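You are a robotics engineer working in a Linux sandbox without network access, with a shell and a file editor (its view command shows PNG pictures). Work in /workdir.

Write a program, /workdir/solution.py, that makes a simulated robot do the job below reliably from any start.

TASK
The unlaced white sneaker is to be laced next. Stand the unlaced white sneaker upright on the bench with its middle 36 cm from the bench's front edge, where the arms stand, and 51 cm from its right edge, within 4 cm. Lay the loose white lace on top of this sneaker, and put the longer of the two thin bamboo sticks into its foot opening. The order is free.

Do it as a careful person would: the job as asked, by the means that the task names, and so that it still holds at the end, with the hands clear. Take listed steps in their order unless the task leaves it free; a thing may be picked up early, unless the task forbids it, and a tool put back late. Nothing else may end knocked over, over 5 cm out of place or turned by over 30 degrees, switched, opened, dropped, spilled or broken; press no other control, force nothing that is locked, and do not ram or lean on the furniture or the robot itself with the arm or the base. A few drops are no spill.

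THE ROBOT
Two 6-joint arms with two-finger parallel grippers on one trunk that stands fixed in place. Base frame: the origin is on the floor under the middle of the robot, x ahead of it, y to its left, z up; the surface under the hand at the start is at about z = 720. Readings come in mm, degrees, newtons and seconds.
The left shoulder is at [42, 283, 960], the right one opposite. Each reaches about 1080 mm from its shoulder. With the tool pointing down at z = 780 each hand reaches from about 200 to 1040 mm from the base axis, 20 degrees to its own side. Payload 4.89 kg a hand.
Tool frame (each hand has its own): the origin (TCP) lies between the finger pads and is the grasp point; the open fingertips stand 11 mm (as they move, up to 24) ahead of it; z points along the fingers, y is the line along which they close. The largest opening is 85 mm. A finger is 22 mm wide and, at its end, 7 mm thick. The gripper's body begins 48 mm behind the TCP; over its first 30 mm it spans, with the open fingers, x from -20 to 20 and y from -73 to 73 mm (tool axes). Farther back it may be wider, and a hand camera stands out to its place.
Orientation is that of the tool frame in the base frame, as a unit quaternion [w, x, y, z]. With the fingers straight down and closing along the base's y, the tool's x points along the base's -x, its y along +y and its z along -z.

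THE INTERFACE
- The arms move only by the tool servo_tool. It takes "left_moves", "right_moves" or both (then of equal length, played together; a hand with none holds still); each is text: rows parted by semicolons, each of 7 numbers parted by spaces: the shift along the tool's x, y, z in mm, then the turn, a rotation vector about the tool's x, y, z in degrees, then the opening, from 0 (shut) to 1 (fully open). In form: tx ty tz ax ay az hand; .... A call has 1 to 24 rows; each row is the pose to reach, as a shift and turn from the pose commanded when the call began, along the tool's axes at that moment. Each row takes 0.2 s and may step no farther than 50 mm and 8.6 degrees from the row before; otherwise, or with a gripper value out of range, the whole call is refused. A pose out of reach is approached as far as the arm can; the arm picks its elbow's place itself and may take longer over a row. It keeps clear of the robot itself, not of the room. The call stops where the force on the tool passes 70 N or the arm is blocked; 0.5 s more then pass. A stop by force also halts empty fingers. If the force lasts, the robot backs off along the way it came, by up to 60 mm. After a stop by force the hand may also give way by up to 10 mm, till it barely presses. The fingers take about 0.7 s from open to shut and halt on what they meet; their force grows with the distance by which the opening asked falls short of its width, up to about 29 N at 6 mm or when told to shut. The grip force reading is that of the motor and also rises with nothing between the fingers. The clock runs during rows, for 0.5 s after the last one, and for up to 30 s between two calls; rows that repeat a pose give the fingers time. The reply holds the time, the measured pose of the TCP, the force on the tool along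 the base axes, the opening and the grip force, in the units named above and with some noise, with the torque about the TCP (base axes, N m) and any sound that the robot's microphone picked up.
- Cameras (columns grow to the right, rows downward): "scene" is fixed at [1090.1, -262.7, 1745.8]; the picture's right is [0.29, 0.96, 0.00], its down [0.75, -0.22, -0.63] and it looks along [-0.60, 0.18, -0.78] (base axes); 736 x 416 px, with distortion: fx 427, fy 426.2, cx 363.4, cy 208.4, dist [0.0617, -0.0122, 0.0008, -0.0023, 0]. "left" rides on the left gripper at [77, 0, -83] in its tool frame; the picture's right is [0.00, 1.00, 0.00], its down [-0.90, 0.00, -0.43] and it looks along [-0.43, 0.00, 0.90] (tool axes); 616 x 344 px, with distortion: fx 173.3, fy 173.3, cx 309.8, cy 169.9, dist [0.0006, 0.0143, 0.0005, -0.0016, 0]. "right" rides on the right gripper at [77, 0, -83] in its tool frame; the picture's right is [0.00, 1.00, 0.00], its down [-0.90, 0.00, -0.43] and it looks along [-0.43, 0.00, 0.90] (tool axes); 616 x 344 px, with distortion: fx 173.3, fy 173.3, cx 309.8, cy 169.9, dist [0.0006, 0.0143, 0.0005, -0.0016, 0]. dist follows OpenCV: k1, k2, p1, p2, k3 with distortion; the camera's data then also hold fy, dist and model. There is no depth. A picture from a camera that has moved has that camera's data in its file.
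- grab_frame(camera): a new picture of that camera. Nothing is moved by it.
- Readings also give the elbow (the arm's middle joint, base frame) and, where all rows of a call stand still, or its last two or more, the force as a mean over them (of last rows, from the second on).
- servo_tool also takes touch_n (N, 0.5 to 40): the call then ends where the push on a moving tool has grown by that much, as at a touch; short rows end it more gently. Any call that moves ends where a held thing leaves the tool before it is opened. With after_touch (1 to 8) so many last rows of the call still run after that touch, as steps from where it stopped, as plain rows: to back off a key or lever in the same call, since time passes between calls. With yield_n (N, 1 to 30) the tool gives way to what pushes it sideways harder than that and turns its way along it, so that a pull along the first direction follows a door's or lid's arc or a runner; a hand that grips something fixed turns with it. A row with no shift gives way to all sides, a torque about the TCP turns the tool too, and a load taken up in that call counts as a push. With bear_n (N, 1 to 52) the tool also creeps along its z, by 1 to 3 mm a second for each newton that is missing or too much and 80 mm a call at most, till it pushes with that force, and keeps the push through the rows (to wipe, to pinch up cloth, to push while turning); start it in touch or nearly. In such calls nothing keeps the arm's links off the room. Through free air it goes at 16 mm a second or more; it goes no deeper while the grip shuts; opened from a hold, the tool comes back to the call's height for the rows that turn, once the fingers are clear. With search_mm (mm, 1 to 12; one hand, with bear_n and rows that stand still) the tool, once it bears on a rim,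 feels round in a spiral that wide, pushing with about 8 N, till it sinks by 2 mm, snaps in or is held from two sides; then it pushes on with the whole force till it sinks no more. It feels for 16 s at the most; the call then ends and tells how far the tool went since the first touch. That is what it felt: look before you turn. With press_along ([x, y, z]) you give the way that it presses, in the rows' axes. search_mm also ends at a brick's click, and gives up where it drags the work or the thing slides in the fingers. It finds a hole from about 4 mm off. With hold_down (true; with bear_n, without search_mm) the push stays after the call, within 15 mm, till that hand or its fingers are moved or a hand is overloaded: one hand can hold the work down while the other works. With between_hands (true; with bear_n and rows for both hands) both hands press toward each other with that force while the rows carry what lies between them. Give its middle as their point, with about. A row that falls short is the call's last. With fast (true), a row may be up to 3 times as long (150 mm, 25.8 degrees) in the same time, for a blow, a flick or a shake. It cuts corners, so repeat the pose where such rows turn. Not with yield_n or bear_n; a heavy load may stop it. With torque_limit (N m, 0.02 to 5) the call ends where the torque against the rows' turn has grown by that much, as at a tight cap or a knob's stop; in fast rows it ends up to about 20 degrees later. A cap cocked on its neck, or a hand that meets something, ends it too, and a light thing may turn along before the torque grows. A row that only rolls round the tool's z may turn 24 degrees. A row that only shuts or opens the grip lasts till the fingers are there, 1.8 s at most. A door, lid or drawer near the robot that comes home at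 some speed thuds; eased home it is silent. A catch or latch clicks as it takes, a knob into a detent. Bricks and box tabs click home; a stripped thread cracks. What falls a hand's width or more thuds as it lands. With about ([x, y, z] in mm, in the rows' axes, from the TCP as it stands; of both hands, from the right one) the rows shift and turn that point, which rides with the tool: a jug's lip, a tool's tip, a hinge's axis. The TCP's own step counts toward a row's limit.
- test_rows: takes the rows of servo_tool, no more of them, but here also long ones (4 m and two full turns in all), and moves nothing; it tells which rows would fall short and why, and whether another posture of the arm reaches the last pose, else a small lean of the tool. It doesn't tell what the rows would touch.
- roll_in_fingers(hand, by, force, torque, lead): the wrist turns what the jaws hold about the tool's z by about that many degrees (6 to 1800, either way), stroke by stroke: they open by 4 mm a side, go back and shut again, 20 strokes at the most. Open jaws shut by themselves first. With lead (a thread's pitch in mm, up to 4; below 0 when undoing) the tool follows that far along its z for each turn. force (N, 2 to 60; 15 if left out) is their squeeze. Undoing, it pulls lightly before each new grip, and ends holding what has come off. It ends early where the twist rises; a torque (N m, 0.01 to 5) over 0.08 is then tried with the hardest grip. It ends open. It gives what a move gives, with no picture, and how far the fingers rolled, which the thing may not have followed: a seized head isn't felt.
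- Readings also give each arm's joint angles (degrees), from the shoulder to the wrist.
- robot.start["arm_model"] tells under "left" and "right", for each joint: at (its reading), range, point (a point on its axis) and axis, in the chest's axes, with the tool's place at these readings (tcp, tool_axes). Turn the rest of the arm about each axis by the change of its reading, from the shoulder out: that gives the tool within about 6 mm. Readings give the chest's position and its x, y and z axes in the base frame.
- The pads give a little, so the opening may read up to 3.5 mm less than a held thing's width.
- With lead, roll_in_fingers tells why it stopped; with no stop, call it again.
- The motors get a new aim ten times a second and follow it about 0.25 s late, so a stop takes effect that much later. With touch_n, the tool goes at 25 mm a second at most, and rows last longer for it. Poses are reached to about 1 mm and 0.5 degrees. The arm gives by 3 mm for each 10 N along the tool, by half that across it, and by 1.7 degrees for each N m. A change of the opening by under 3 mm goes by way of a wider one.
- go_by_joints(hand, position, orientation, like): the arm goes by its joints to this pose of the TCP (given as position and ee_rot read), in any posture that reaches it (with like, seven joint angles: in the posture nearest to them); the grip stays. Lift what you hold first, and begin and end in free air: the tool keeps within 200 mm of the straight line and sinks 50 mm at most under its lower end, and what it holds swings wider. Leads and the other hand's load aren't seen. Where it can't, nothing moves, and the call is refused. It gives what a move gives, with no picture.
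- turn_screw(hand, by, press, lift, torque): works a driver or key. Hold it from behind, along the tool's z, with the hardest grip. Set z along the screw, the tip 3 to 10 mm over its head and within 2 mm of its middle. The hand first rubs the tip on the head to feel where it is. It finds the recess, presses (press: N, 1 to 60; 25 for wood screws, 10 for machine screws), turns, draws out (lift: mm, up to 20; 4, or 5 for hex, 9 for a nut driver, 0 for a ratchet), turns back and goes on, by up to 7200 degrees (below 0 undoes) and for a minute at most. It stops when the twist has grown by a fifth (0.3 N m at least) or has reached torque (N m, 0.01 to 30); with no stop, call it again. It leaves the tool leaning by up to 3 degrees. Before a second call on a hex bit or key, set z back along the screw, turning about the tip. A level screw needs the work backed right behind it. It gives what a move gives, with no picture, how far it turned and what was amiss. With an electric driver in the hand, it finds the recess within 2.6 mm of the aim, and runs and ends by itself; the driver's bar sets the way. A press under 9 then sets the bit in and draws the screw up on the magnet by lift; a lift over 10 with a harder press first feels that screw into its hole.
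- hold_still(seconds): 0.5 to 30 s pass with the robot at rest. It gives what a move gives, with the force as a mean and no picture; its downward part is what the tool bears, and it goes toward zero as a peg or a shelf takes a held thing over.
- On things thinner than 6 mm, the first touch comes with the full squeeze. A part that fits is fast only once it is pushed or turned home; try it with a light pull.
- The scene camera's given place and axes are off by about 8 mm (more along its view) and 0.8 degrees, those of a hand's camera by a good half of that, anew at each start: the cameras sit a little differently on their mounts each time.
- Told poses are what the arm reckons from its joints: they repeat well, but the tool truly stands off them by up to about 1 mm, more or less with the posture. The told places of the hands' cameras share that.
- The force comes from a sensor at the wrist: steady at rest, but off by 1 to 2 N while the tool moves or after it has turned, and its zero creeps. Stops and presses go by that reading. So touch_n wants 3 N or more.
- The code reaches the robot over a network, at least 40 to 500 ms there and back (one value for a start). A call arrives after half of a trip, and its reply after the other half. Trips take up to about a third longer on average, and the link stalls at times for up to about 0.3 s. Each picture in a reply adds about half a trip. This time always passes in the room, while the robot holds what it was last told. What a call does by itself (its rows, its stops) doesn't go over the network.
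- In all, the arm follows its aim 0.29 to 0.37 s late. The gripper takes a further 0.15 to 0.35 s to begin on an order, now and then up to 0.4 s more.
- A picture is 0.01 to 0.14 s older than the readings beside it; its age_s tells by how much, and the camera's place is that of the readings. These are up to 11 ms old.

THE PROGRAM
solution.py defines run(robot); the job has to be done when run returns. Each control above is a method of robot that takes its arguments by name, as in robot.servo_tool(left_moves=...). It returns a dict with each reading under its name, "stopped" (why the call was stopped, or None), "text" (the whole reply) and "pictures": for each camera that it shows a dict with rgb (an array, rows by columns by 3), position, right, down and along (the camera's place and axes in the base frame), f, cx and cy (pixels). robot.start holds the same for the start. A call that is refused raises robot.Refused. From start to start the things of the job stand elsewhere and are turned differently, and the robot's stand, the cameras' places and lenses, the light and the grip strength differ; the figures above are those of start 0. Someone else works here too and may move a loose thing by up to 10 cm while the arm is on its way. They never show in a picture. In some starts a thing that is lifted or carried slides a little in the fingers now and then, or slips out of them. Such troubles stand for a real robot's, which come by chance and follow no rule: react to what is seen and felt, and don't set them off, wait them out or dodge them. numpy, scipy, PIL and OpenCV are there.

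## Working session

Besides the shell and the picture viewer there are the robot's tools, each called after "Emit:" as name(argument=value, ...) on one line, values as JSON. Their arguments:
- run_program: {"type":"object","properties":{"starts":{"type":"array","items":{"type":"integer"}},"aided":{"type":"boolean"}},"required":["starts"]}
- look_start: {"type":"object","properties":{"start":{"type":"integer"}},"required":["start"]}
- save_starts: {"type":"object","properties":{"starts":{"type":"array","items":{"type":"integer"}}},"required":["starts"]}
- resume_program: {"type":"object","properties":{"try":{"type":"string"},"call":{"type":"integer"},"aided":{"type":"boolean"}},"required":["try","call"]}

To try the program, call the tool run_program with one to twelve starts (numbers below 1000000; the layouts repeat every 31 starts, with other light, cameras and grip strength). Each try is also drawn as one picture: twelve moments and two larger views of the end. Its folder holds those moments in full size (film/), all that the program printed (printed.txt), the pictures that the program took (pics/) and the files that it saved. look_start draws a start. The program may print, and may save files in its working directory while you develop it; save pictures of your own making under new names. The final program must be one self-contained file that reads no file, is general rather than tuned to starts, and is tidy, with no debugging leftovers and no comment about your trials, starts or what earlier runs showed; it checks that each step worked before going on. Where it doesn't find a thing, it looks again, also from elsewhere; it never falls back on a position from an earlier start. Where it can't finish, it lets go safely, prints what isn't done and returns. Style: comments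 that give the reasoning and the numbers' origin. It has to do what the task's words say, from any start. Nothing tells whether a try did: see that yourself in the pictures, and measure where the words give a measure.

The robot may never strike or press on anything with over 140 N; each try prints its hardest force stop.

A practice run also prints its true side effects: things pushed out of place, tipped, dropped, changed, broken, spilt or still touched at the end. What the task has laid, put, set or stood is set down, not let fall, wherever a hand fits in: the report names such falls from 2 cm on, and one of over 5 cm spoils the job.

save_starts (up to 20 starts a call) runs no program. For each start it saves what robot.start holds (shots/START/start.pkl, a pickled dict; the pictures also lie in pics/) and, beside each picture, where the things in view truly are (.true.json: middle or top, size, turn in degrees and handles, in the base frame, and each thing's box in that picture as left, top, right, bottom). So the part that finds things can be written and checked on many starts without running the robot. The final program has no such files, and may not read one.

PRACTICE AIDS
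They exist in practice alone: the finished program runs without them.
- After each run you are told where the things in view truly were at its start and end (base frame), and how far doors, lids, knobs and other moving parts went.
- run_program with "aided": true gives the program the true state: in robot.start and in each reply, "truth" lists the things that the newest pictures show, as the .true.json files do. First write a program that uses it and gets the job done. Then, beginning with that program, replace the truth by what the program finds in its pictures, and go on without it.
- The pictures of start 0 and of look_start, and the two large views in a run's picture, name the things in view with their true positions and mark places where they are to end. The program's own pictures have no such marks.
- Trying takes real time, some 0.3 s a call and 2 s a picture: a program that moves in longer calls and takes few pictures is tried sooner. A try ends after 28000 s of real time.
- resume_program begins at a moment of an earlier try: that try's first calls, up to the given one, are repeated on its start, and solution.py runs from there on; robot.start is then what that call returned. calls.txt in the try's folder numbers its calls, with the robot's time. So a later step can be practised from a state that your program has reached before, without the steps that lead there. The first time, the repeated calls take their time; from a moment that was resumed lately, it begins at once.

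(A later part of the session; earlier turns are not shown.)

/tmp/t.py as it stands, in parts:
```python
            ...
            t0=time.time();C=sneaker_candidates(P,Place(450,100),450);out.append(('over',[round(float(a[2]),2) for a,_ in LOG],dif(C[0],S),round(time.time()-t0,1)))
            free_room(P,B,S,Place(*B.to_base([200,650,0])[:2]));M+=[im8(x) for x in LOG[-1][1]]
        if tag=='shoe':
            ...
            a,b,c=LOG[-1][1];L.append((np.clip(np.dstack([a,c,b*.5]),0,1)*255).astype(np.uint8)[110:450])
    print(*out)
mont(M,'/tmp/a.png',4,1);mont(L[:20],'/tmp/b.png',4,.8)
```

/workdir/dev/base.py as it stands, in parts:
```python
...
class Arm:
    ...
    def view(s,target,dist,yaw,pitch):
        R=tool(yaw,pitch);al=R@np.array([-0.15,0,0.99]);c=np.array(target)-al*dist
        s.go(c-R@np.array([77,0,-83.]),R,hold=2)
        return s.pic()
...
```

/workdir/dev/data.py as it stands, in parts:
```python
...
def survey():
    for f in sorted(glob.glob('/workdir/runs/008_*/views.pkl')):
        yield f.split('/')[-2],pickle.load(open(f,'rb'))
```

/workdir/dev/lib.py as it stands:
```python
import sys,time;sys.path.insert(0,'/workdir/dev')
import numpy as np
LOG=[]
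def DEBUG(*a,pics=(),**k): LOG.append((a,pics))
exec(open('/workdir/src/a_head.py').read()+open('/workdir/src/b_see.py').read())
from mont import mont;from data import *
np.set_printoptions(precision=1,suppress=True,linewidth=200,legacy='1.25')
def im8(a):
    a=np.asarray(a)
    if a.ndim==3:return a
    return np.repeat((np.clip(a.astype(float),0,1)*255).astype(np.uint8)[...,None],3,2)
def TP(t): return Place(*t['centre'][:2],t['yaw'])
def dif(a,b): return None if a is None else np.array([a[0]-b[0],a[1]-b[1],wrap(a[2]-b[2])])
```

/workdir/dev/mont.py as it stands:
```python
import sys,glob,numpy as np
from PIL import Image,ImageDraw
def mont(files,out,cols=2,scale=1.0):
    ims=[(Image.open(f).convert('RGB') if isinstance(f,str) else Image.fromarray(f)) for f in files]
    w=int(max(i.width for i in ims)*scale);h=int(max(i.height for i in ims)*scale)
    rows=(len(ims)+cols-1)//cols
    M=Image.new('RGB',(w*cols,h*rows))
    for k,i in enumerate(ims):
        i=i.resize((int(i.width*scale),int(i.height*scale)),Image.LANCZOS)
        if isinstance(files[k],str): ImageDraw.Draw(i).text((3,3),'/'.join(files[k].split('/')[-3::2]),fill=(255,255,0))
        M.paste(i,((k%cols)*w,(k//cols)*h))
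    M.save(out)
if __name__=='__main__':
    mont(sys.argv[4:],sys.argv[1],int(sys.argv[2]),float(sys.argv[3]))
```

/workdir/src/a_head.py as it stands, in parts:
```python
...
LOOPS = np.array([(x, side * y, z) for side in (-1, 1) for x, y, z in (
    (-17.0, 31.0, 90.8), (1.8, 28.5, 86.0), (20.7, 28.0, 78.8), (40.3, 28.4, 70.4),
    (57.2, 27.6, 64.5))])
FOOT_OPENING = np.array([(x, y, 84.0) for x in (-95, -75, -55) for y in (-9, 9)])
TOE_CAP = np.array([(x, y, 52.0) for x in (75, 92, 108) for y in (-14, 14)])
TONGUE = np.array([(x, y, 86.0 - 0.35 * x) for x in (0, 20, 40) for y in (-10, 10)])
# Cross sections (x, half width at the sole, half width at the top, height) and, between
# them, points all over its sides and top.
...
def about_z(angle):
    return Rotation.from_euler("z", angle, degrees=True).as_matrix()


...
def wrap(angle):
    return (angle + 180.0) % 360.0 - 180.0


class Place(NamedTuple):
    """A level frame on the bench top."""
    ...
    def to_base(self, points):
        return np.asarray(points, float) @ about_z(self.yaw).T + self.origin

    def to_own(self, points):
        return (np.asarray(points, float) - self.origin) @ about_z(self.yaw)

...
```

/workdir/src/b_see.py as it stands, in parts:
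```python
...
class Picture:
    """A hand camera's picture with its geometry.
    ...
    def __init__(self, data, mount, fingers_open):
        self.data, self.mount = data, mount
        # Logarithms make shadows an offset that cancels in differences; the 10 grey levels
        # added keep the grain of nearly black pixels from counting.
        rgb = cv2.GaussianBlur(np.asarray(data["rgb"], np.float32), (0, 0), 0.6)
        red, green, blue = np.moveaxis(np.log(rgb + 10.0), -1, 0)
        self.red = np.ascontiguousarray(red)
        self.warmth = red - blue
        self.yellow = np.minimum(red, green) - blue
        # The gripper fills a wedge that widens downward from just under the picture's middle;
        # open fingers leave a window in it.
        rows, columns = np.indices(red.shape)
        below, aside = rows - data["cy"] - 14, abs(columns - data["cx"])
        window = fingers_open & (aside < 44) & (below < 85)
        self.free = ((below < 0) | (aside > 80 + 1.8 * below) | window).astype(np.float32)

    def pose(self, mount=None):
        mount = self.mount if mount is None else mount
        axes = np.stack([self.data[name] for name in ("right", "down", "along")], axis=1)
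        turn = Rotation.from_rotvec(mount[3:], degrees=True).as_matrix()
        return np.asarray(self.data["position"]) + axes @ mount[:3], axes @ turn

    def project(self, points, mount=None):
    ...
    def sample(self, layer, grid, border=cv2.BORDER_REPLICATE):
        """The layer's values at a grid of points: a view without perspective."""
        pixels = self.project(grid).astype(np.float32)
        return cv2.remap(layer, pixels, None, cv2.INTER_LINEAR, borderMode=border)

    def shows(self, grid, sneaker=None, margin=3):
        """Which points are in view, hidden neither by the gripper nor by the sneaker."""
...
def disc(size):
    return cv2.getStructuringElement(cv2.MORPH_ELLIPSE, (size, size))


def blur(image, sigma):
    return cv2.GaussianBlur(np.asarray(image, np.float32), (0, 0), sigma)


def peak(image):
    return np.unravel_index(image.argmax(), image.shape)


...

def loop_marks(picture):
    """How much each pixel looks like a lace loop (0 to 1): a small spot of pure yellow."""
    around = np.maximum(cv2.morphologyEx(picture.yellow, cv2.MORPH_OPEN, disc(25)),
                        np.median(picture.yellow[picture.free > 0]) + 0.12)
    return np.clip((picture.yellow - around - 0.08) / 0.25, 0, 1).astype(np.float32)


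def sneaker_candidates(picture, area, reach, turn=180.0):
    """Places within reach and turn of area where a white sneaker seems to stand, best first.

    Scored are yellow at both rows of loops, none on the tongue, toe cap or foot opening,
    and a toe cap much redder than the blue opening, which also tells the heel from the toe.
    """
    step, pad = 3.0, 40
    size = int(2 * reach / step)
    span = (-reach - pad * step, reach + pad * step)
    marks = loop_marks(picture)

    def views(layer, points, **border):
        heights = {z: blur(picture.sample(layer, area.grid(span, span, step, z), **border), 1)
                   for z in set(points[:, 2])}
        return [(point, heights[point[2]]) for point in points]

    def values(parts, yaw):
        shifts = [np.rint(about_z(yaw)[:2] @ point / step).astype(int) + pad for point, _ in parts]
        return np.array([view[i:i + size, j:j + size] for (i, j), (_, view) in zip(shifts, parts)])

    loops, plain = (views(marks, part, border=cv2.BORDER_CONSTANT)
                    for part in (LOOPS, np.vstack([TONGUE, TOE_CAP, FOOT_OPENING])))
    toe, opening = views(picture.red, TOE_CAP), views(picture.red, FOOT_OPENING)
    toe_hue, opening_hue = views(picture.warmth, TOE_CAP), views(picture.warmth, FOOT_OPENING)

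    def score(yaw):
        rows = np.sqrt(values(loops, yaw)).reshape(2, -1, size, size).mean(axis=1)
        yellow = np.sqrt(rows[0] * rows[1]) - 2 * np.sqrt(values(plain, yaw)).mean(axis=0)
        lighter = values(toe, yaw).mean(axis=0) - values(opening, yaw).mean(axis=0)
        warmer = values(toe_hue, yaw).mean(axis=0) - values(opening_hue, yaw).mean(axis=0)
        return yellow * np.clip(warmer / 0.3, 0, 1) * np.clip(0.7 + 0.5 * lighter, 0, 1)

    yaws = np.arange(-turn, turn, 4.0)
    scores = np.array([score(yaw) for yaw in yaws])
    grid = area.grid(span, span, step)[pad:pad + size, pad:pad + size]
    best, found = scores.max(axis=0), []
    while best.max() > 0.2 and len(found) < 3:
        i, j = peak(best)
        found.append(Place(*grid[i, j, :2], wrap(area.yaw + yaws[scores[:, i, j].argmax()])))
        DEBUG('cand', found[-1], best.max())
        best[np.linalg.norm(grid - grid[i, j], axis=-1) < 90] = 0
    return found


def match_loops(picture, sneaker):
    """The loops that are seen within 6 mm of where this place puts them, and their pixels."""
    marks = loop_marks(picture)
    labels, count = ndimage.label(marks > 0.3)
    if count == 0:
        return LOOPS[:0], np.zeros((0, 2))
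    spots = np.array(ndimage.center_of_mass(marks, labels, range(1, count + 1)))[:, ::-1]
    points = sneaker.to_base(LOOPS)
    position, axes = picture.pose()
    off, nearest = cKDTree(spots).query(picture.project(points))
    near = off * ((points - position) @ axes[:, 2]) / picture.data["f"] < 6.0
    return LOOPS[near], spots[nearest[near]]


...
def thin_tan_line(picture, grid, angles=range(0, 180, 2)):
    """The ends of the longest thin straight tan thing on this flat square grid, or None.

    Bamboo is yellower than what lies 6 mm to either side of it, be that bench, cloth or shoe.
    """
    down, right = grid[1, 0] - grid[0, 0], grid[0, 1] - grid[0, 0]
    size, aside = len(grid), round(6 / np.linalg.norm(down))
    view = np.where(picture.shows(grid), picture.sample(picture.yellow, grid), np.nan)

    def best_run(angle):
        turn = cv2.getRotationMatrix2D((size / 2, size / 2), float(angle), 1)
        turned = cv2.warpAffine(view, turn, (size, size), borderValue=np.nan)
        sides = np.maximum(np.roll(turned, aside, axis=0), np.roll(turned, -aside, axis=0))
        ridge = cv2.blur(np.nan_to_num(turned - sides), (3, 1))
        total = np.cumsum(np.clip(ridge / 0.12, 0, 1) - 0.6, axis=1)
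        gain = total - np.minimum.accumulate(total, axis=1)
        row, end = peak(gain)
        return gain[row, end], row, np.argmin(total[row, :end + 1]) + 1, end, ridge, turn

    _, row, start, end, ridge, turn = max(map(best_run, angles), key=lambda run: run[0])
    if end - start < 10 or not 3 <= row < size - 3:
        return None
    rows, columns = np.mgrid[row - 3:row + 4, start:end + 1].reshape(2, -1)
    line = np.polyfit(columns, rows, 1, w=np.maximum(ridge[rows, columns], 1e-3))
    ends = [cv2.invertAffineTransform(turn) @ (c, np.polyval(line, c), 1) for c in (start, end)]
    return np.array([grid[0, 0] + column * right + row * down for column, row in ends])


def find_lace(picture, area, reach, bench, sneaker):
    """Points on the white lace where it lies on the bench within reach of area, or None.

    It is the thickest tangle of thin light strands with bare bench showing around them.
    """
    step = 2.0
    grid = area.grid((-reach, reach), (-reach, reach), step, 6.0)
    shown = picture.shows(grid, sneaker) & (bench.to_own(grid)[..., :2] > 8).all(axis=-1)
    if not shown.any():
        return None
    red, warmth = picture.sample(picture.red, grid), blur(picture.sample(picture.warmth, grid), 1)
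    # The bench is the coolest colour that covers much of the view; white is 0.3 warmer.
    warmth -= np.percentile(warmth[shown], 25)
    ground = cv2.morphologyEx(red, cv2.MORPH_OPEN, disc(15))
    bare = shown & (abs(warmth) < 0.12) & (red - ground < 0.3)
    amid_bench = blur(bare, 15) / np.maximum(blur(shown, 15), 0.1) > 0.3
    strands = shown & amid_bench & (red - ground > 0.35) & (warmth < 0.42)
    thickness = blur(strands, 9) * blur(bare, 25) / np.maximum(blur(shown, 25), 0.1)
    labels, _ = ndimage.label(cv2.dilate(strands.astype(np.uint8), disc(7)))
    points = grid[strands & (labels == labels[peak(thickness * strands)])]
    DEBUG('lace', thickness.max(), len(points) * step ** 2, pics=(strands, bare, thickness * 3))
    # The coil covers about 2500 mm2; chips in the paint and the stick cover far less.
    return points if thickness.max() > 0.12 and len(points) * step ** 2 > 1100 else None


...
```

View /tmp/a.png

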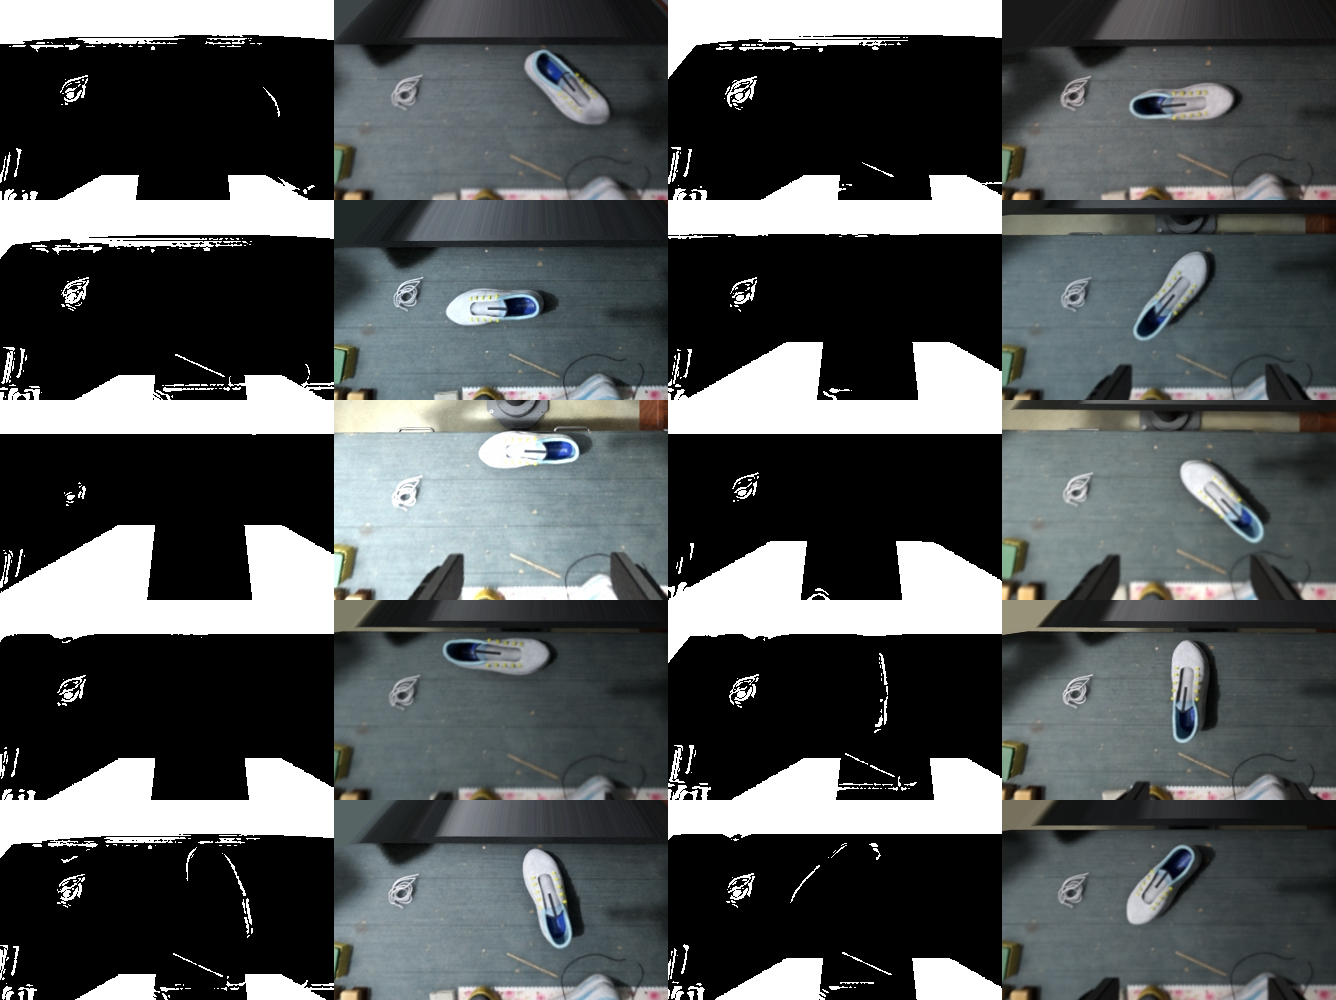

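View /tmp/b.png

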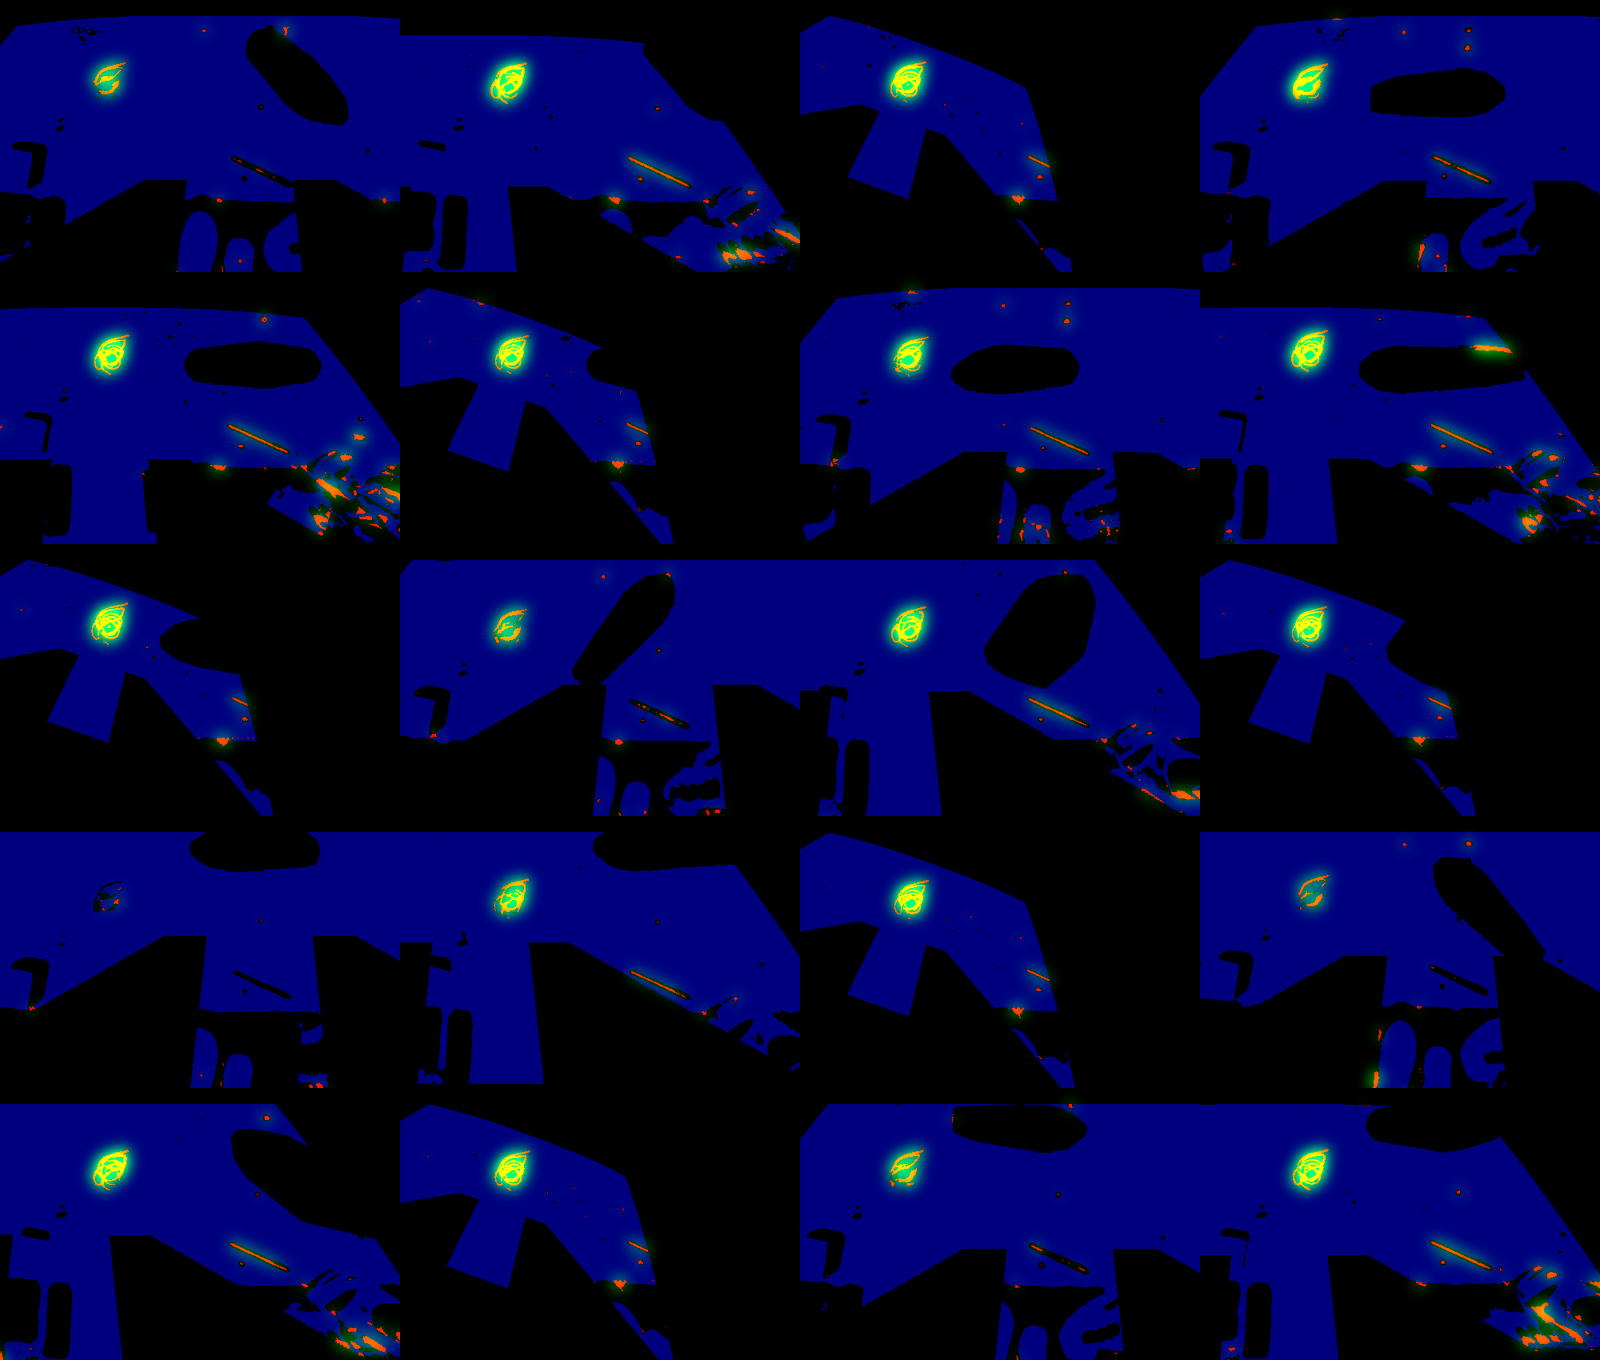

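```bash
cd /workdir && python3 - <<'E'
s=open('src/b_see.py').read()
a=s.index('def find_lace');
s=s[:a]+'''def bench_view(picture, grid, bench, sneaker):
    """Which points are seen on the bench beside the sneaker, and how much warmer than it they are.

    The bench is the coolest colour that covers much of the view.
    """
    shown = picture.shows(grid, sneaker) & (bench.to_own(grid)[..., :2] > 8).all(axis=-1)
    warmth = blur(picture.sample(picture.warmth, grid), 1)
    return shown, warmth - (np.percentile(warmth[shown], 30) if shown.any() else 0)


def find_lace(picture, area, reach, bench, sneaker):
    """Points on the white lace where it lies on the bench within reach of area, or None.

    It is the thickest tangle of thin light strands with bare bench showing around them.
    """
    step = 2.0
    grid = area.grid((-reach, reach), (-reach, reach), step, 6.0)
    shown, warmth = bench_view(picture, grid, bench, sneaker)
    lighter = cv2.morphologyEx(picture.sample(picture.red, grid), cv2.MORPH_TOPHAT, disc(17))
    bare = shown & (abs(warmth) < BARE) & (lighter < 0.2)

    def share_bare(size):
        return blur(bare, size / step) / np.maximum(blur(shown, size / step), 0.1)

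    # White is about 0.25 warmer than the bench, bamboo twice that.
    strands = (shown & (lighter > np.maximum(0.2, 0.4 * cv2.dilate(lighter, disc(7))))
               & (warmth > 0.05) & (warmth < 0.42) & (share_bare(30) > 0.3))
    thickness = blur(strands, 18 / step) * share_bare(50) * strands
    labels, _ = ndimage.label(cv2.dilate(strands.astype(np.uint8), disc(5)))
    points = grid[strands & (labels == labels[peak(thickness)])]
    DEBUG('lace', thickness.max(), len(points) * step ** 2, pics=(strands, bare, thickness * 3))
    # The coil covers about 3000 mm2; chips in the paint and the stick cover far less.
    return points if thickness.max() > 0.16 and len(points) * step ** 2 > 1200 else None


def free_room(picture, area, bench, sneaker):
    """A function that tells how far points are from the bench's edges and the things on it.

    What isn't in view counts as taken, what the sneaker hides as free.
    """
    step = 3.0
    grid = area.grid((-300, 300), (-500, 500), step)
    shown, warmth = bench_view(picture, grid, bench, sneaker)
    labels, _ = ndimage.label(shown & (warmth > BARE), np.ones((3, 3)))
    # Chips in the paint are under 20 mm across.
    things = (labels > 0) & (np.bincount(labels.ravel())[labels] * step ** 2 > 20 ** 2)
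    taken = things | ~picture.shows(grid) | (bench.to_own(grid)[..., :2] < 8).any(axis=-1)
    DEBUG('room', pics=(taken, picture.sample(picture.data['rgb'], grid)))
    tree = cKDTree(grid[taken][:, :2])
    return lambda points: tree.query(points[..., :2])[0]


'''
s=s.replace('''    size, aside = len(grid), round(6 / np.linalg.norm(down))
''','''    size = len(grid)
    pixel = np.linalg.norm(grid[size // 2, size // 2] - picture.pose()[0]) / picture.data["f"]
    aside = round(max(6.0, 4 * pixel) / np.linalg.norm(down))
''').replace("Bamboo is yellower than what lies 6 mm to either side of it, be that bench, cloth or shoe.","Bamboo is yellower than what lies 6 mm to either side of it (4 pixels from afar, as\n    colours are blurred), be that bench, cloth or shoe.")
s=s.replace('''        return yellow * np.clip(warmer / 0.3, 0, 1) * np.clip(0.7 + 0.5 * lighter, 0, 1)
''','''        return yellow * np.clip(warmer / 0.3, 0, 1) * (0.3 + 0.7 * values(around, yaw).mean(axis=0))
''').replace('''        lighter = values(toe, yaw).mean(axis=0) - values(opening, yaw).mean(axis=0)
        warmer = values(toe_hue, yaw).mean(axis=0) - values(opening_hue, yaw).mean(axis=0)
''','''        warmer = values(toe, yaw).mean(axis=0) - values(opening, yaw).mean(axis=0)
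''').replace('''    toe, opening = views(picture.red, TOE_CAP), views(picture.red, FOOT_OPENING)
    toe_hue, opening_hue = views(picture.warmth, TOE_CAP), views(picture.warmth, FOOT_OPENING)
''','''    toe, opening = views(picture.warmth, TOE_CAP), views(picture.warmth, FOOT_OPENING)
    around = views(np.float32(picture.warmth < np.percentile(picture.warmth[picture.free > 0], 20) + BARE),
                   AROUND)
''').replace("step, pad = 3.0, 40","step, pad = 3.0, 65").replace("best.max() > 0.2 and","best.max() > 0.1 and").replace("(picture.yellow - around - 0.08) / 0.25","(picture.yellow - around - 0.05) / 0.25")
open('src/b_see.py','w').write(s)
h=open('src/a_head.py').read()
h=h.replace("# Cross sections","AROUND = np.array([(x, side * y, 0.0) for side in (-1, 1)\n                   for x, y in ((-180, 40), (-70, 100), (60, 100), (160, 45))])\n# Cross sections")
h=h.replace("UP = np","# The bench's colour, as log(red / blue), stays within this of its usual value, shadows included.\nBARE = 0.12\n\nUP = np")
open('src/a_head.py','w').write(h)
t=open('/tmp/t.py').read()
t=t.replace("free_room(P,B,S,Place(*B.to_base([200,650,0])[:2]))","free_room(P,Place(*B.to_base([200,650,0])[:2]),B,S)").replace("M+=[im8(x) for x in LOG[-1][1]]","M+=[im8(LOG[-1][1][0])]").replace("print(*out)","print(' '.join(map(str,out)).replace('array','').replace('  ',' '))")
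open('/tmp/t.py','w').write(t)
E
python3 /tmp/t.py
```

```text
start32 [ 7.7 -7. -1. ] ('over', [0.65, 0.42, 0.23], ([0., 3., 1.]), 1.4) ('stick', ([ 3.3, -4.7, -0.2, 166.5])) ('lace', ([-3. , -6.3]), 0.47, 3864.0) 0.02 0.019 ('laced', 0.337) ('stick', ([ 0. , -3.3,  0.4, 178.5])) ('lace', ([-3.6, -3. ]), 0.43, 3804.0) ('lace', ([-9.1, -6.3]), 0.39, 3408.0)
start34 [-1.9 6.7 0. ] ('over', [0.64, 0.36, 0.25], ([ 4., -3., 1.]), 0.6) ('stick', ([ -0.7, -3. ,  0.7, 169.5])) ('lace', ([ 0.6, -3. ]), 0.46, 3652.0) 0.02 0.023 ('laced', 0.498) ('stick', ([ -0.7, -1.4,  0.7, 169.5])) ('lace', ([-2.3, 2.2]), 0.46, 3360.0) ('lace', ([-4.9, 3.7]), 0.41, 2828.0)
start36 [-12.1  0.2  0. ] ('over', [0.67, 0.39, 0.3], ([ 4., -2., -1.]), 0.8) ('stick', ([ -0.4, -4.8,  0.8, 169.5])) ('lace', ([ 3.7, -1.4]), 0.45, 3616.0) 0.026 0.032 ('laced', 0.464) ('stick', ([ -0.6, -6.3,  0.7, 169.5])) ('lace', ([-11.1, -3.1]), 0.44, 3688.0) ('lace', ([-10.6, -2.2]), 0.4, 3332.0)
start39 [-1.1 -0.4 0. ] ('over', [0.64, 0.5, 0.31], ([ 4., -4., 1.]), 0.7) ('stick', ([ 2. , -5.9,  0.5, 169.5])) ('lace', ([ 3.2, -2. ]), 0.47, 3924.0) 0.025 0.051 ('laced', 0.402) ('stick', ([ -1.5, -7.5,  0.6, 169.5])) ('lace', ([ 0.5, -4.7]), 0.48, 3936.0) ('lace', ([-3.8, -3.6]), 0.42, 3120.0)
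start41 [2.2 5.5 0. ] ('over', [0.44, 0.23, 0.23], ([ 320., -424.,  38.]), 0.6) ('stick', ([ -0.8, -0.5,  0.8, 168. ])) ('lace', ([-6.5, 4.1]), 0.36, 2320.0) 0.009 0.013 ('laced', 0.471) ('stick', ([ 0.1,  0.7,  0.7, 171. ])) ('lace', ([-1.9, 2.2]), 0.52, 4220.0) ('lace', ([-1.9, 1.2]), 0.44, 2884.0)
start43 [ 6.  1.2 -1. ] ('over', [0.44, 0.43, 0.26], ([ 175., -487.,  71.]), 0.8) ('stick', ([-13.4, -9. , -0.2, 165. ])) ('lace', ([-12.,  4.]), 0.45, 3600.0) 0.022 0.024 ('laced', 0.418) ('stick', ([ -3.6,  2. , -0.1, 166.5])) ('lace', ([-5.4, 2.8]), 0.48, 3976.0) ('lace', ([-4.4, 4.9]), 0.41, 3072.0)
start44 [-4.3 4.6 0. ] ('over', [0.79, 0.48, 0.32], ([ 1., -9., 1.]), 0.8) ('stick', ([ 2.3, -9.3,  0.3, 172.5])) ('lace', ([ -2.8, -11.8]), 0.48, 4084.0) 0.02 0.025 ('laced', 0.401) ('stick', ([ -3.1, -4.4,  0.2, 177. ])) ('lace', ([-5.1, 0.1]), 0.48, 3904.0) ('lace', ([-4.9, 1.3]), 0.42, 3220.0)
start48 [-9.5 -2.7 0. ] ('over', [0.72, 0.45, 0.35], ([0., 2., 1.]), 0.6) ('stick', ([ -2.4, -0.6,  0.1, 169.5])) ('lace', ([-6.4, 3.3]), 0.43, 3056.0) 0.024 0.049 ('laced', 0.541) ('stick', ([ -0.3,  1. ,  0.1, 171. ])) ('lace', ([-10. , -4.2]), 0.47, 3616.0) ('lace', ([-10.4,  0.7]), 0.4, 3064.0)
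start50 [0.5 1.8 0. ] ('over', [0.73, 0.36, 0.35], ([-2., -6., 2.]), 0.3) ('stick', ([ -1.6, -10.6,  0.1, 169.5])) ('lace', ([ -6.2, -13.9]), 0.45, 3816.0) 0.023 0.03 ('laced', 0.415) ('stick', ([ -7.5, -6.5,  0.2, 175.5])) ('lace', ([0.6, 0.1]), 0.48, 3980.0) ('lace', ([-3.3, 1. ]), 0.43, 3008.0)
start64 [-0.2 -2.7 -0.5] ('over', [0.59, 0.47, 0.32], ([-8., -8., -1.]), 0.3) ('stick', ([ -6.4, -8.7,  0.5, 172.5])) ('lace', ([-9. , -9.8]), 0.47, 4032.0) 0.02 0.028 ('laced', 0.516) ('stick', ([ -8.6,  0.5,  0.4, 175.5])) ('lace', ([-5. , -2.3]), 0.49, 4160.0) ('lace', ([-5.8, -0.9]), 0.43, 3328.0)
```

View /tmp/a.png

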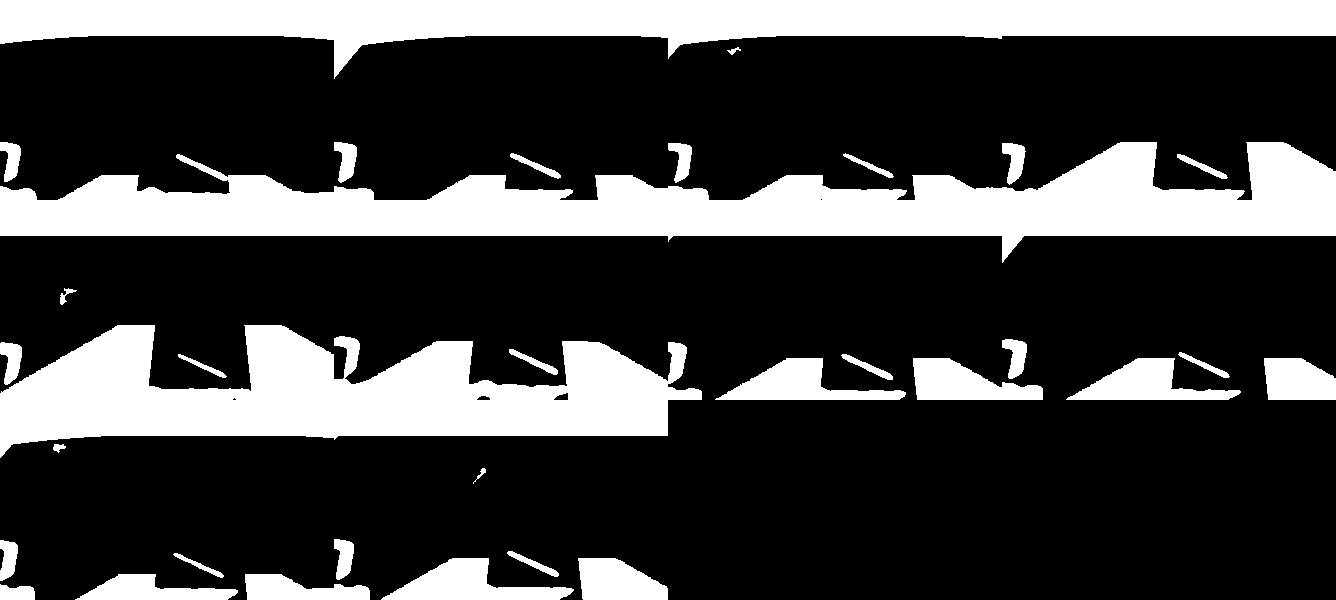

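```bash
cd /workdir && cat > /tmp/t2.py <<'E'
import sys;sys.path.insert(0,'dev')
from lib import *
np.set_printoptions(precision=2)
V=[]
for n,D in survey():
    for tag,side,p,K in D:
        if tag not in('over','lace'):continue
        P=Picture(p,np.zeros(6),True);LOG.clear()
        S=TP(K['unlaced white sneaker']);w=K['workbench']['top'];B=Place(w[0]-360,w[1]-610)
        lg=np.log(blur(p['rgb'],.6)+10);rg=np.ascontiguousarray(lg[...,0]-lg[...,1])
        A=Place(*K['white lace']['centre'][:2]);l=find_lace(P,A,100,B,S);st,bare,_=LOG[-1][1];g=A.grid((-100,100),(-100,100),2,6)
        o=[]
        for lay in(P.warmth,rg,P.red):
            v=P.sample(lay,g);o+=[np.median(v[bare]),np.median(v[st])-np.median(v[bare])]
        print(n,tag,np.array(o))
        if tag=='over' and n[-2:] in('41','43','39','64'):
            for c in [S]+sneaker_candidates(P,Place(450,100),450):
                g=c.grid((-160,160),(-80,80),1,75);V+=[P.sample(p['rgb'],g),im8(P.sample(loop_marks(P),g))]
mont(V,'/tmp/a.png',16,.7)
E
python3 /tmp/t2.py
```

```text
008_start32 over [-0.11  0.07 -0.07  0.07  4.78  0.34]
008_start32 lace [-0.09  0.06 -0.09  0.08  3.63  0.76]
008_start34 over [-0.05  0.07 -0.04  0.07  4.63  0.47]
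008_start34 lace [-0.09  0.07 -0.07  0.08  4.37  0.76]
008_start36 over [-0.2   0.08 -0.15  0.08  4.79  0.39]
008_start36 lace [-0.17  0.08 -0.13  0.09  3.9   1.04]
008_start39 over [-0.19  0.09 -0.14  0.09  4.7   0.34]
008_start39 lace [-0.12  0.08 -0.12  0.09  4.05  1.09]
008_start41 over [-0.12  0.11 -0.09  0.08  5.36  0.2 ]
008_start41 lace [-0.05  0.07 -0.04  0.08  4.38  0.94]
008_start43 over [-0.09  0.07 -0.09  0.08  4.94  0.34]
008_start43 lace [-0.1   0.07 -0.08  0.08  3.97  1.  ]
008_start44 over [-0.14  0.08 -0.11  0.08  4.64  0.38]
008_start44 lace [-0.13  0.08 -0.12  0.09  3.79  1.03]
008_start48 over [-0.09  0.06 -0.08  0.07  4.83  0.39]
008_start48 lace [-0.08  0.07 -0.1   0.09  4.25  0.72]
008_start50 over [-0.13  0.08 -0.1   0.07  4.94  0.33]
008_start50 lace [-0.16  0.08 -0.15  0.09  4.09  1.08]
008_start64 over [-0.12  0.08 -0.09  0.08  4.64  0.37]
008_start64 lace [-0.18  0.08 -0.13  0.09  3.85  1.05]
```

View /tmp/a.png

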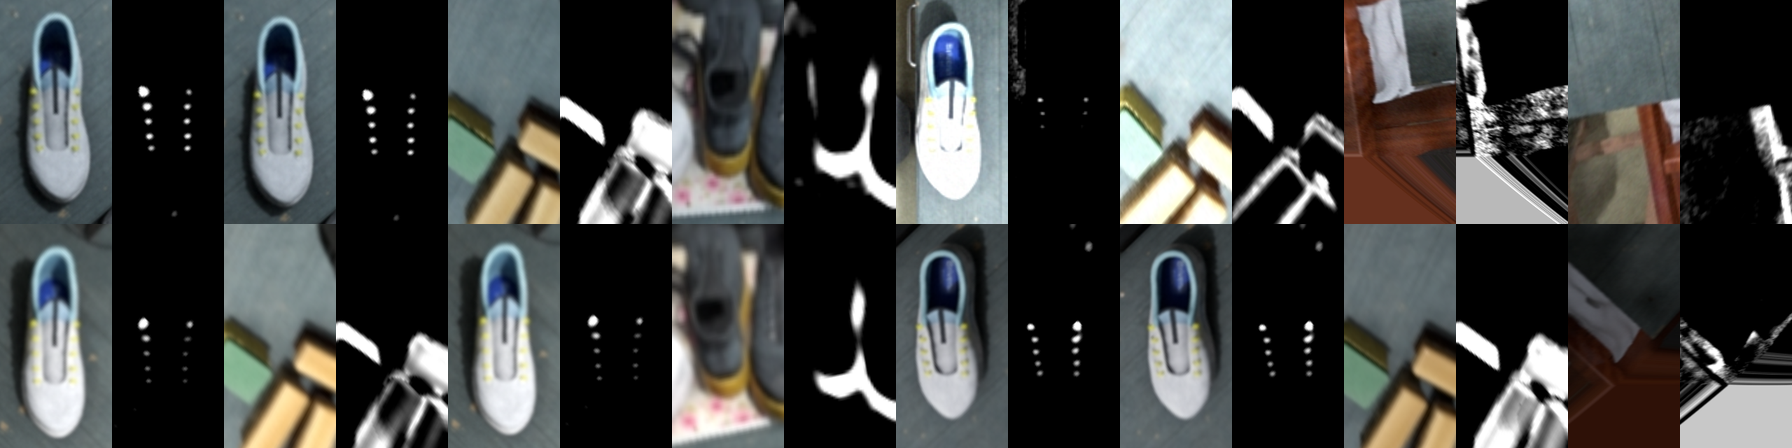

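```bash
cd /workdir && python3 - <<'E'
s=open('src/b_see.py').read()
a=s.index('def loop_marks');b=s.index('def match_loops')
s=s[:a]+'''def loop_marks(picture):
    """How much each pixel looks like a lace loop (0 to 1): a small spot of pure yellow."""
    around = np.maximum(cv2.morphologyEx(picture.yellow, cv2.MORPH_OPEN, disc(25)), WHITE)
    return np.clip((picture.yellow - around - 0.06) / 0.25, 0, 1).astype(np.float32)


def sneaker_candidates(picture, area, reach, turn=180.0):
    """Places within reach and turn of area where a white sneaker seems to stand, best first.

    Scored are yellow at both rows of loops, no colour on the tongue and the toe cap, and a
    foot opening that is bluer than the bench.
    """
    step, pad = 3.0, 40
    size = int(2 * reach / step)
    span = (-reach - pad * step, reach + pad * step)

    def views(layer, points):
        heights = {z: blur(picture.sample(layer, area.grid(span, span, step, z), cv2.BORDER_CONSTANT), 1)
                   for z in set(points[:, 2])}
        return [(point, heights[point[2]]) for point in points]

    def mean(part, yaw):
        shifts = [np.rint(about_z(yaw)[:2] @ point / step).astype(int) + pad for point, _ in part]
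        return np.mean([np.sqrt(view[i:i + size, j:j + size])
                        for (i, j), (_, view) in zip(shifts, part)], axis=0)

    marks = loop_marks(picture)
    right_row, left_row = views(marks, LOOPS[:5]), views(marks, LOOPS[5:])
    coloured = views(np.clip((picture.warmth - WHITE - 0.12) / 0.2, 0, 1), WHITE_TOP)
    blue = views(np.clip((-picture.warmth - BARE) / 0.2, 0, 1), FOOT_OPENING)
    yaws = np.arange(-turn, turn, 4.0)
    scores = np.array([np.sqrt(mean(right_row, yaw) * mean(left_row, yaw))
                       * (1 - mean(coloured, yaw)) * mean(blue, yaw) for yaw in yaws])
    grid = area.grid(span, span, step)[pad:pad + size, pad:pad + size]
    best, found = scores.max(axis=0), []
    while best.max() > 0.12 and len(found) < 3:
        i, j = peak(best)
        found.append(Place(*grid[i, j, :2], wrap(area.yaw + yaws[scores[:, i, j].argmax()])))
        DEBUG('cand', found[-1], best.max())
        best[np.linalg.norm(grid - grid[i, j], axis=-1) < 90] = 0
    return found


'''+s[b:]
s=s.replace('''        self.red = np.ascontiguousarray(red)
        self.warmth = red - blue
        self.yellow = np.minimum(red, green) - blue
''','').replace('''| window).astype(np.float32)
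''','''| window).astype(np.float32)
        # The grey-blue bench is the coolest colour that fills much of any view. Colours are
        # measured from it, which takes out the camera's colour cast.
        cast = np.float32(np.percentile(blur(red - blue, 2)[self.free > 0], 22))
        self.red = np.ascontiguousarray(red)
        self.warmth = red - blue - cast
        self.yellow = np.minimum(red, green) - blue - cast
''')
a=s.index('def bench_view')
s=s[:a]+'''def find_lace(picture, area, reach, bench, sneaker):
    """Points on the white lace where it lies on the bench within reach of area, or None.

    It is the thickest tangle of thin light strands with bare bench showing around them.
    """
    step = 2.0
    grid = area.grid((-reach, reach), (-reach, reach), step, 6.0)
    shown = picture.shows(grid, sneaker) & (bench.to_own(grid)[..., :2] > 8).all(axis=-1)
    red, warmth = picture.sample(picture.red, grid), blur(picture.sample(picture.warmth, grid), 1)
    if not (shown & (warmth < WHITE / 2)).any():
        return None
    ground = cv2.morphologyEx(red, cv2.MORPH_OPEN, disc(17))
    lighter = red - ground
    dark = ground < np.percentile(red[shown & (warmth < WHITE / 2)], 80) + 0.25
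    bare = shown & dark & (abs(warmth) < BARE) & (lighter < 0.15)

    def share_bare(size):
        return blur(bare, size / step) / np.maximum(blur(shown, size / step), 0.1)

    strands = (shown & dark & (lighter > np.maximum(0.15, 0.4 * cv2.dilate(lighter, disc(7))))
               & (abs(warmth - WHITE) < 0.12) & (share_bare(30) > 0.3))
    thickness = blur(strands, 18 / step) * share_bare(50) * strands
    labels, _ = ndimage.label(cv2.dilate(strands.astype(np.uint8), disc(5)))
    points = grid[strands & (labels == labels[peak(thickness)])]
    DEBUG('lace', thickness.max(), len(points) * step ** 2, pics=(strands, bare, thickness * 3))
    # The coil covers about 3000 mm2; chips in the paint cover far less.
    return points if thickness.max() > 0.2 and len(points) * step ** 2 > 1200 else None


def free_room(picture, area, bench, sneaker):
    """A function that tells how far points are from the bench's edges and the things on it.

    Things are warmer in colour than the bench or lighter than what is around them. What
    isn't in view counts as taken, what the sneaker hides as free.
    """
    step = 3.0
    grid = area.grid((-300, 300), (-500, 500), step)
    red = picture.sample(picture.red, grid)
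    unlike = ((blur(picture.sample(picture.warmth, grid), 1) > BARE)
              | (red - ndimage.median_filter(red, 15) > 0.12))
    # Deep shade has no colour to tell.
    lit = red > np.median(red) - 0.7
    labels, _ = ndimage.label(unlike & lit & picture.shows(grid, sneaker, 5), np.ones((3, 3)))
    # Chips in the paint are under 20 mm across.
    things = (labels > 0) & (np.bincount(labels.ravel())[labels] * step ** 2 > 20 ** 2)
    taken = things | ~picture.shows(grid) | (bench.to_own(grid)[..., :2] < 8).any(axis=-1)
    DEBUG('room', pics=(taken, picture.sample(picture.data['rgb'], grid)))
    tree = cKDTree(grid[taken][:, :2])
    return lambda points: tree.query(points[..., :2])[0]


'''
open('src/b_see.py','w').write(s)
h=open('src/a_head.py').read()
a=h.index('FOOT_OPENING');b=h.index('# Cross sections')
h=h[:a]+'''FOOT_OPENING = np.array([(x, y, 84.0) for x in (-95, -75, -55) for y in (-12, 12)])
WHITE_TOP = np.array([(x, y, z) for x, z in ((10, 82.0), (40, 72.0), (75, 52.0), (105, 52.0))
                      for y in (-12, 12)])
'''+h[b:]
h=h.replace('''# The bench's colour, as log(red / blue), stays within this of its usual value, shadows included.
BARE = 0.12''','''# Warmth is log(red / blue), measured from the bench's. Bare bench stays within BARE of
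# that, shadows included; the white of the lace and the sneaker lies at WHITE.
BARE, WHITE = 0.12, 0.08''')
open('src/a_head.py','w').write(h)
E
python3 /tmp/t.py | sed "s/('stick'[^)]*))//g"
```

```text
start32 [ 7.7 -7. -1. ] ('over', [0.76, 0.3, 0.13], ([0., 3., 1.]), 0.4)  ('lace', ([-0.9, -6.4]), 0.48, 4452.0) 0.02 0.019 ('laced', 0.337)  ('lace', ([-6.9, 1.7]), 0.42, 4468.0) ('lace', ([-28.8, -3.3]), 0.4, 6812.0)
start34 [-1.9 6.7 0. ] ('over', [0.71, 0.42, 0.15], ([ 1., -3., 1.]), 0.4)  ('lace', ([ 2.7, -2.5]), 0.47, 4252.0) 0.02 0.023 ('laced', 0.498)  ('lace', ([-4.7, 4.8]), 0.46, 3852.0) ('lace', ([-4. , 6.8]), 0.43, 3280.0)
start36 [-12.1  0.2  0. ] ('over', [0.76, 0.36, 0.29], ([ 4., -2., -1.]), 0.4)  ('lace', ([ 4.3, -1.4]), 0.47, 3888.0) 0.026 0.032 ('laced', 0.464)  ('lace', ([-12.5, -3.4]), 0.44, 4000.0) ('lace', ([-10.3,  7.8]), 0.42, 4580.0)
start39 [-1.1 -0.4 0. ] ('over', [0.78, 0.46, 0.35], ([ 4., -4., 1.]), 0.4)  ('lace', ([ 3.6, -1.8]), 0.47, 4108.0) 0.025 0.051 ('laced', 0.402)  ('lace', ([-0.3, -3.5]), 0.47, 4164.0) ('lace', ([-1.9, 4.5]), 0.45, 4024.0)
start41 [2.2 5.5 0. ] ('over', [0.53, 0.21, 0.2], ([-4., 2., 2.]), 0.3)  ('lace', ([-1.9, -2.4]), 0.46, 3732.0) 0.009 0.013 ('laced', 0.471)  ('lace', ([-1.7, 2.5]), 0.52, 4484.0) ('lace', ([ 0.3, 10.6]), 0.45, 3860.0)
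start43 [ 6.  1.2 -1. ] ('over', [0.67, 0.15], ([-5., -1., -1.]), 0.3)  ('lace', ([-11.3,  4.1]), 0.48, 4268.0) 0.022 0.024 ('laced', 0.418)  ('lace', ([-4.5, 2.5]), 0.47, 4096.0) ('lace', ([-1.4, 16. ]), 0.43, 4276.0)
start44 [-4.3 4.6 0. ] ('over', [0.84, 0.29, 0.25], ([ 1., -9., 1.]), 0.3)  ('lace', ([ -1.9, -11.8]), 0.49, 4452.0) 0.02 0.025 ('laced', 0.401)  ('lace', ([-4.9, 0.7]), 0.48, 4232.0) ('lace', ([-11.6, 11.7]), 0.43, 4700.0)
start48 [-9.5 -2.7 0. ] ('over', [0.78, 0.59, 0.21], ([0., 2., 1.]), 0.3)  ('lace', ([-5.3, 4.1]), 0.47, 3832.0) 0.024 0.048 ('laced', 0.541)  ('lace', ([-10. , -3.6]), 0.48, 3992.0) ('lace', ([-9.7, 2.7]), 0.42, 3552.0)
start50 [0.5 1.8 0. ] ('over', [0.78, 0.38, 0.28], ([-2., -6., 2.]), 0.4)  ('lace', ([ -5.3, -13.9]), 0.47, 4092.0) 0.024 0.03 ('laced', 0.415)  ('lace', ([-15.1, 24.5]), 0.48, 6164.0) ('lace', ([-33.8,  8.3]), 0.43, 6556.0)
start64 [-0.2 -2.7 -0.5] ('over', [0.73, 0.24, 0.22], ([-8., -8., 3.]), 0.4)  ('lace', ([ -7.8, -10.1]), 0.46, 4320.0) 0.02 0.028 ('laced', 0.516)  ('lace', ([-5.2, -2.1]), 0.49, 4348.0) ('lace', ([-3.9, 9.4]), 0.44, 4332.0)
```

```bash
cd /workdir && python3 dev/mont.py /tmp/c.png 2 .6 /tmp/a.png /tmp/b.png
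```

```text
(no output)
```

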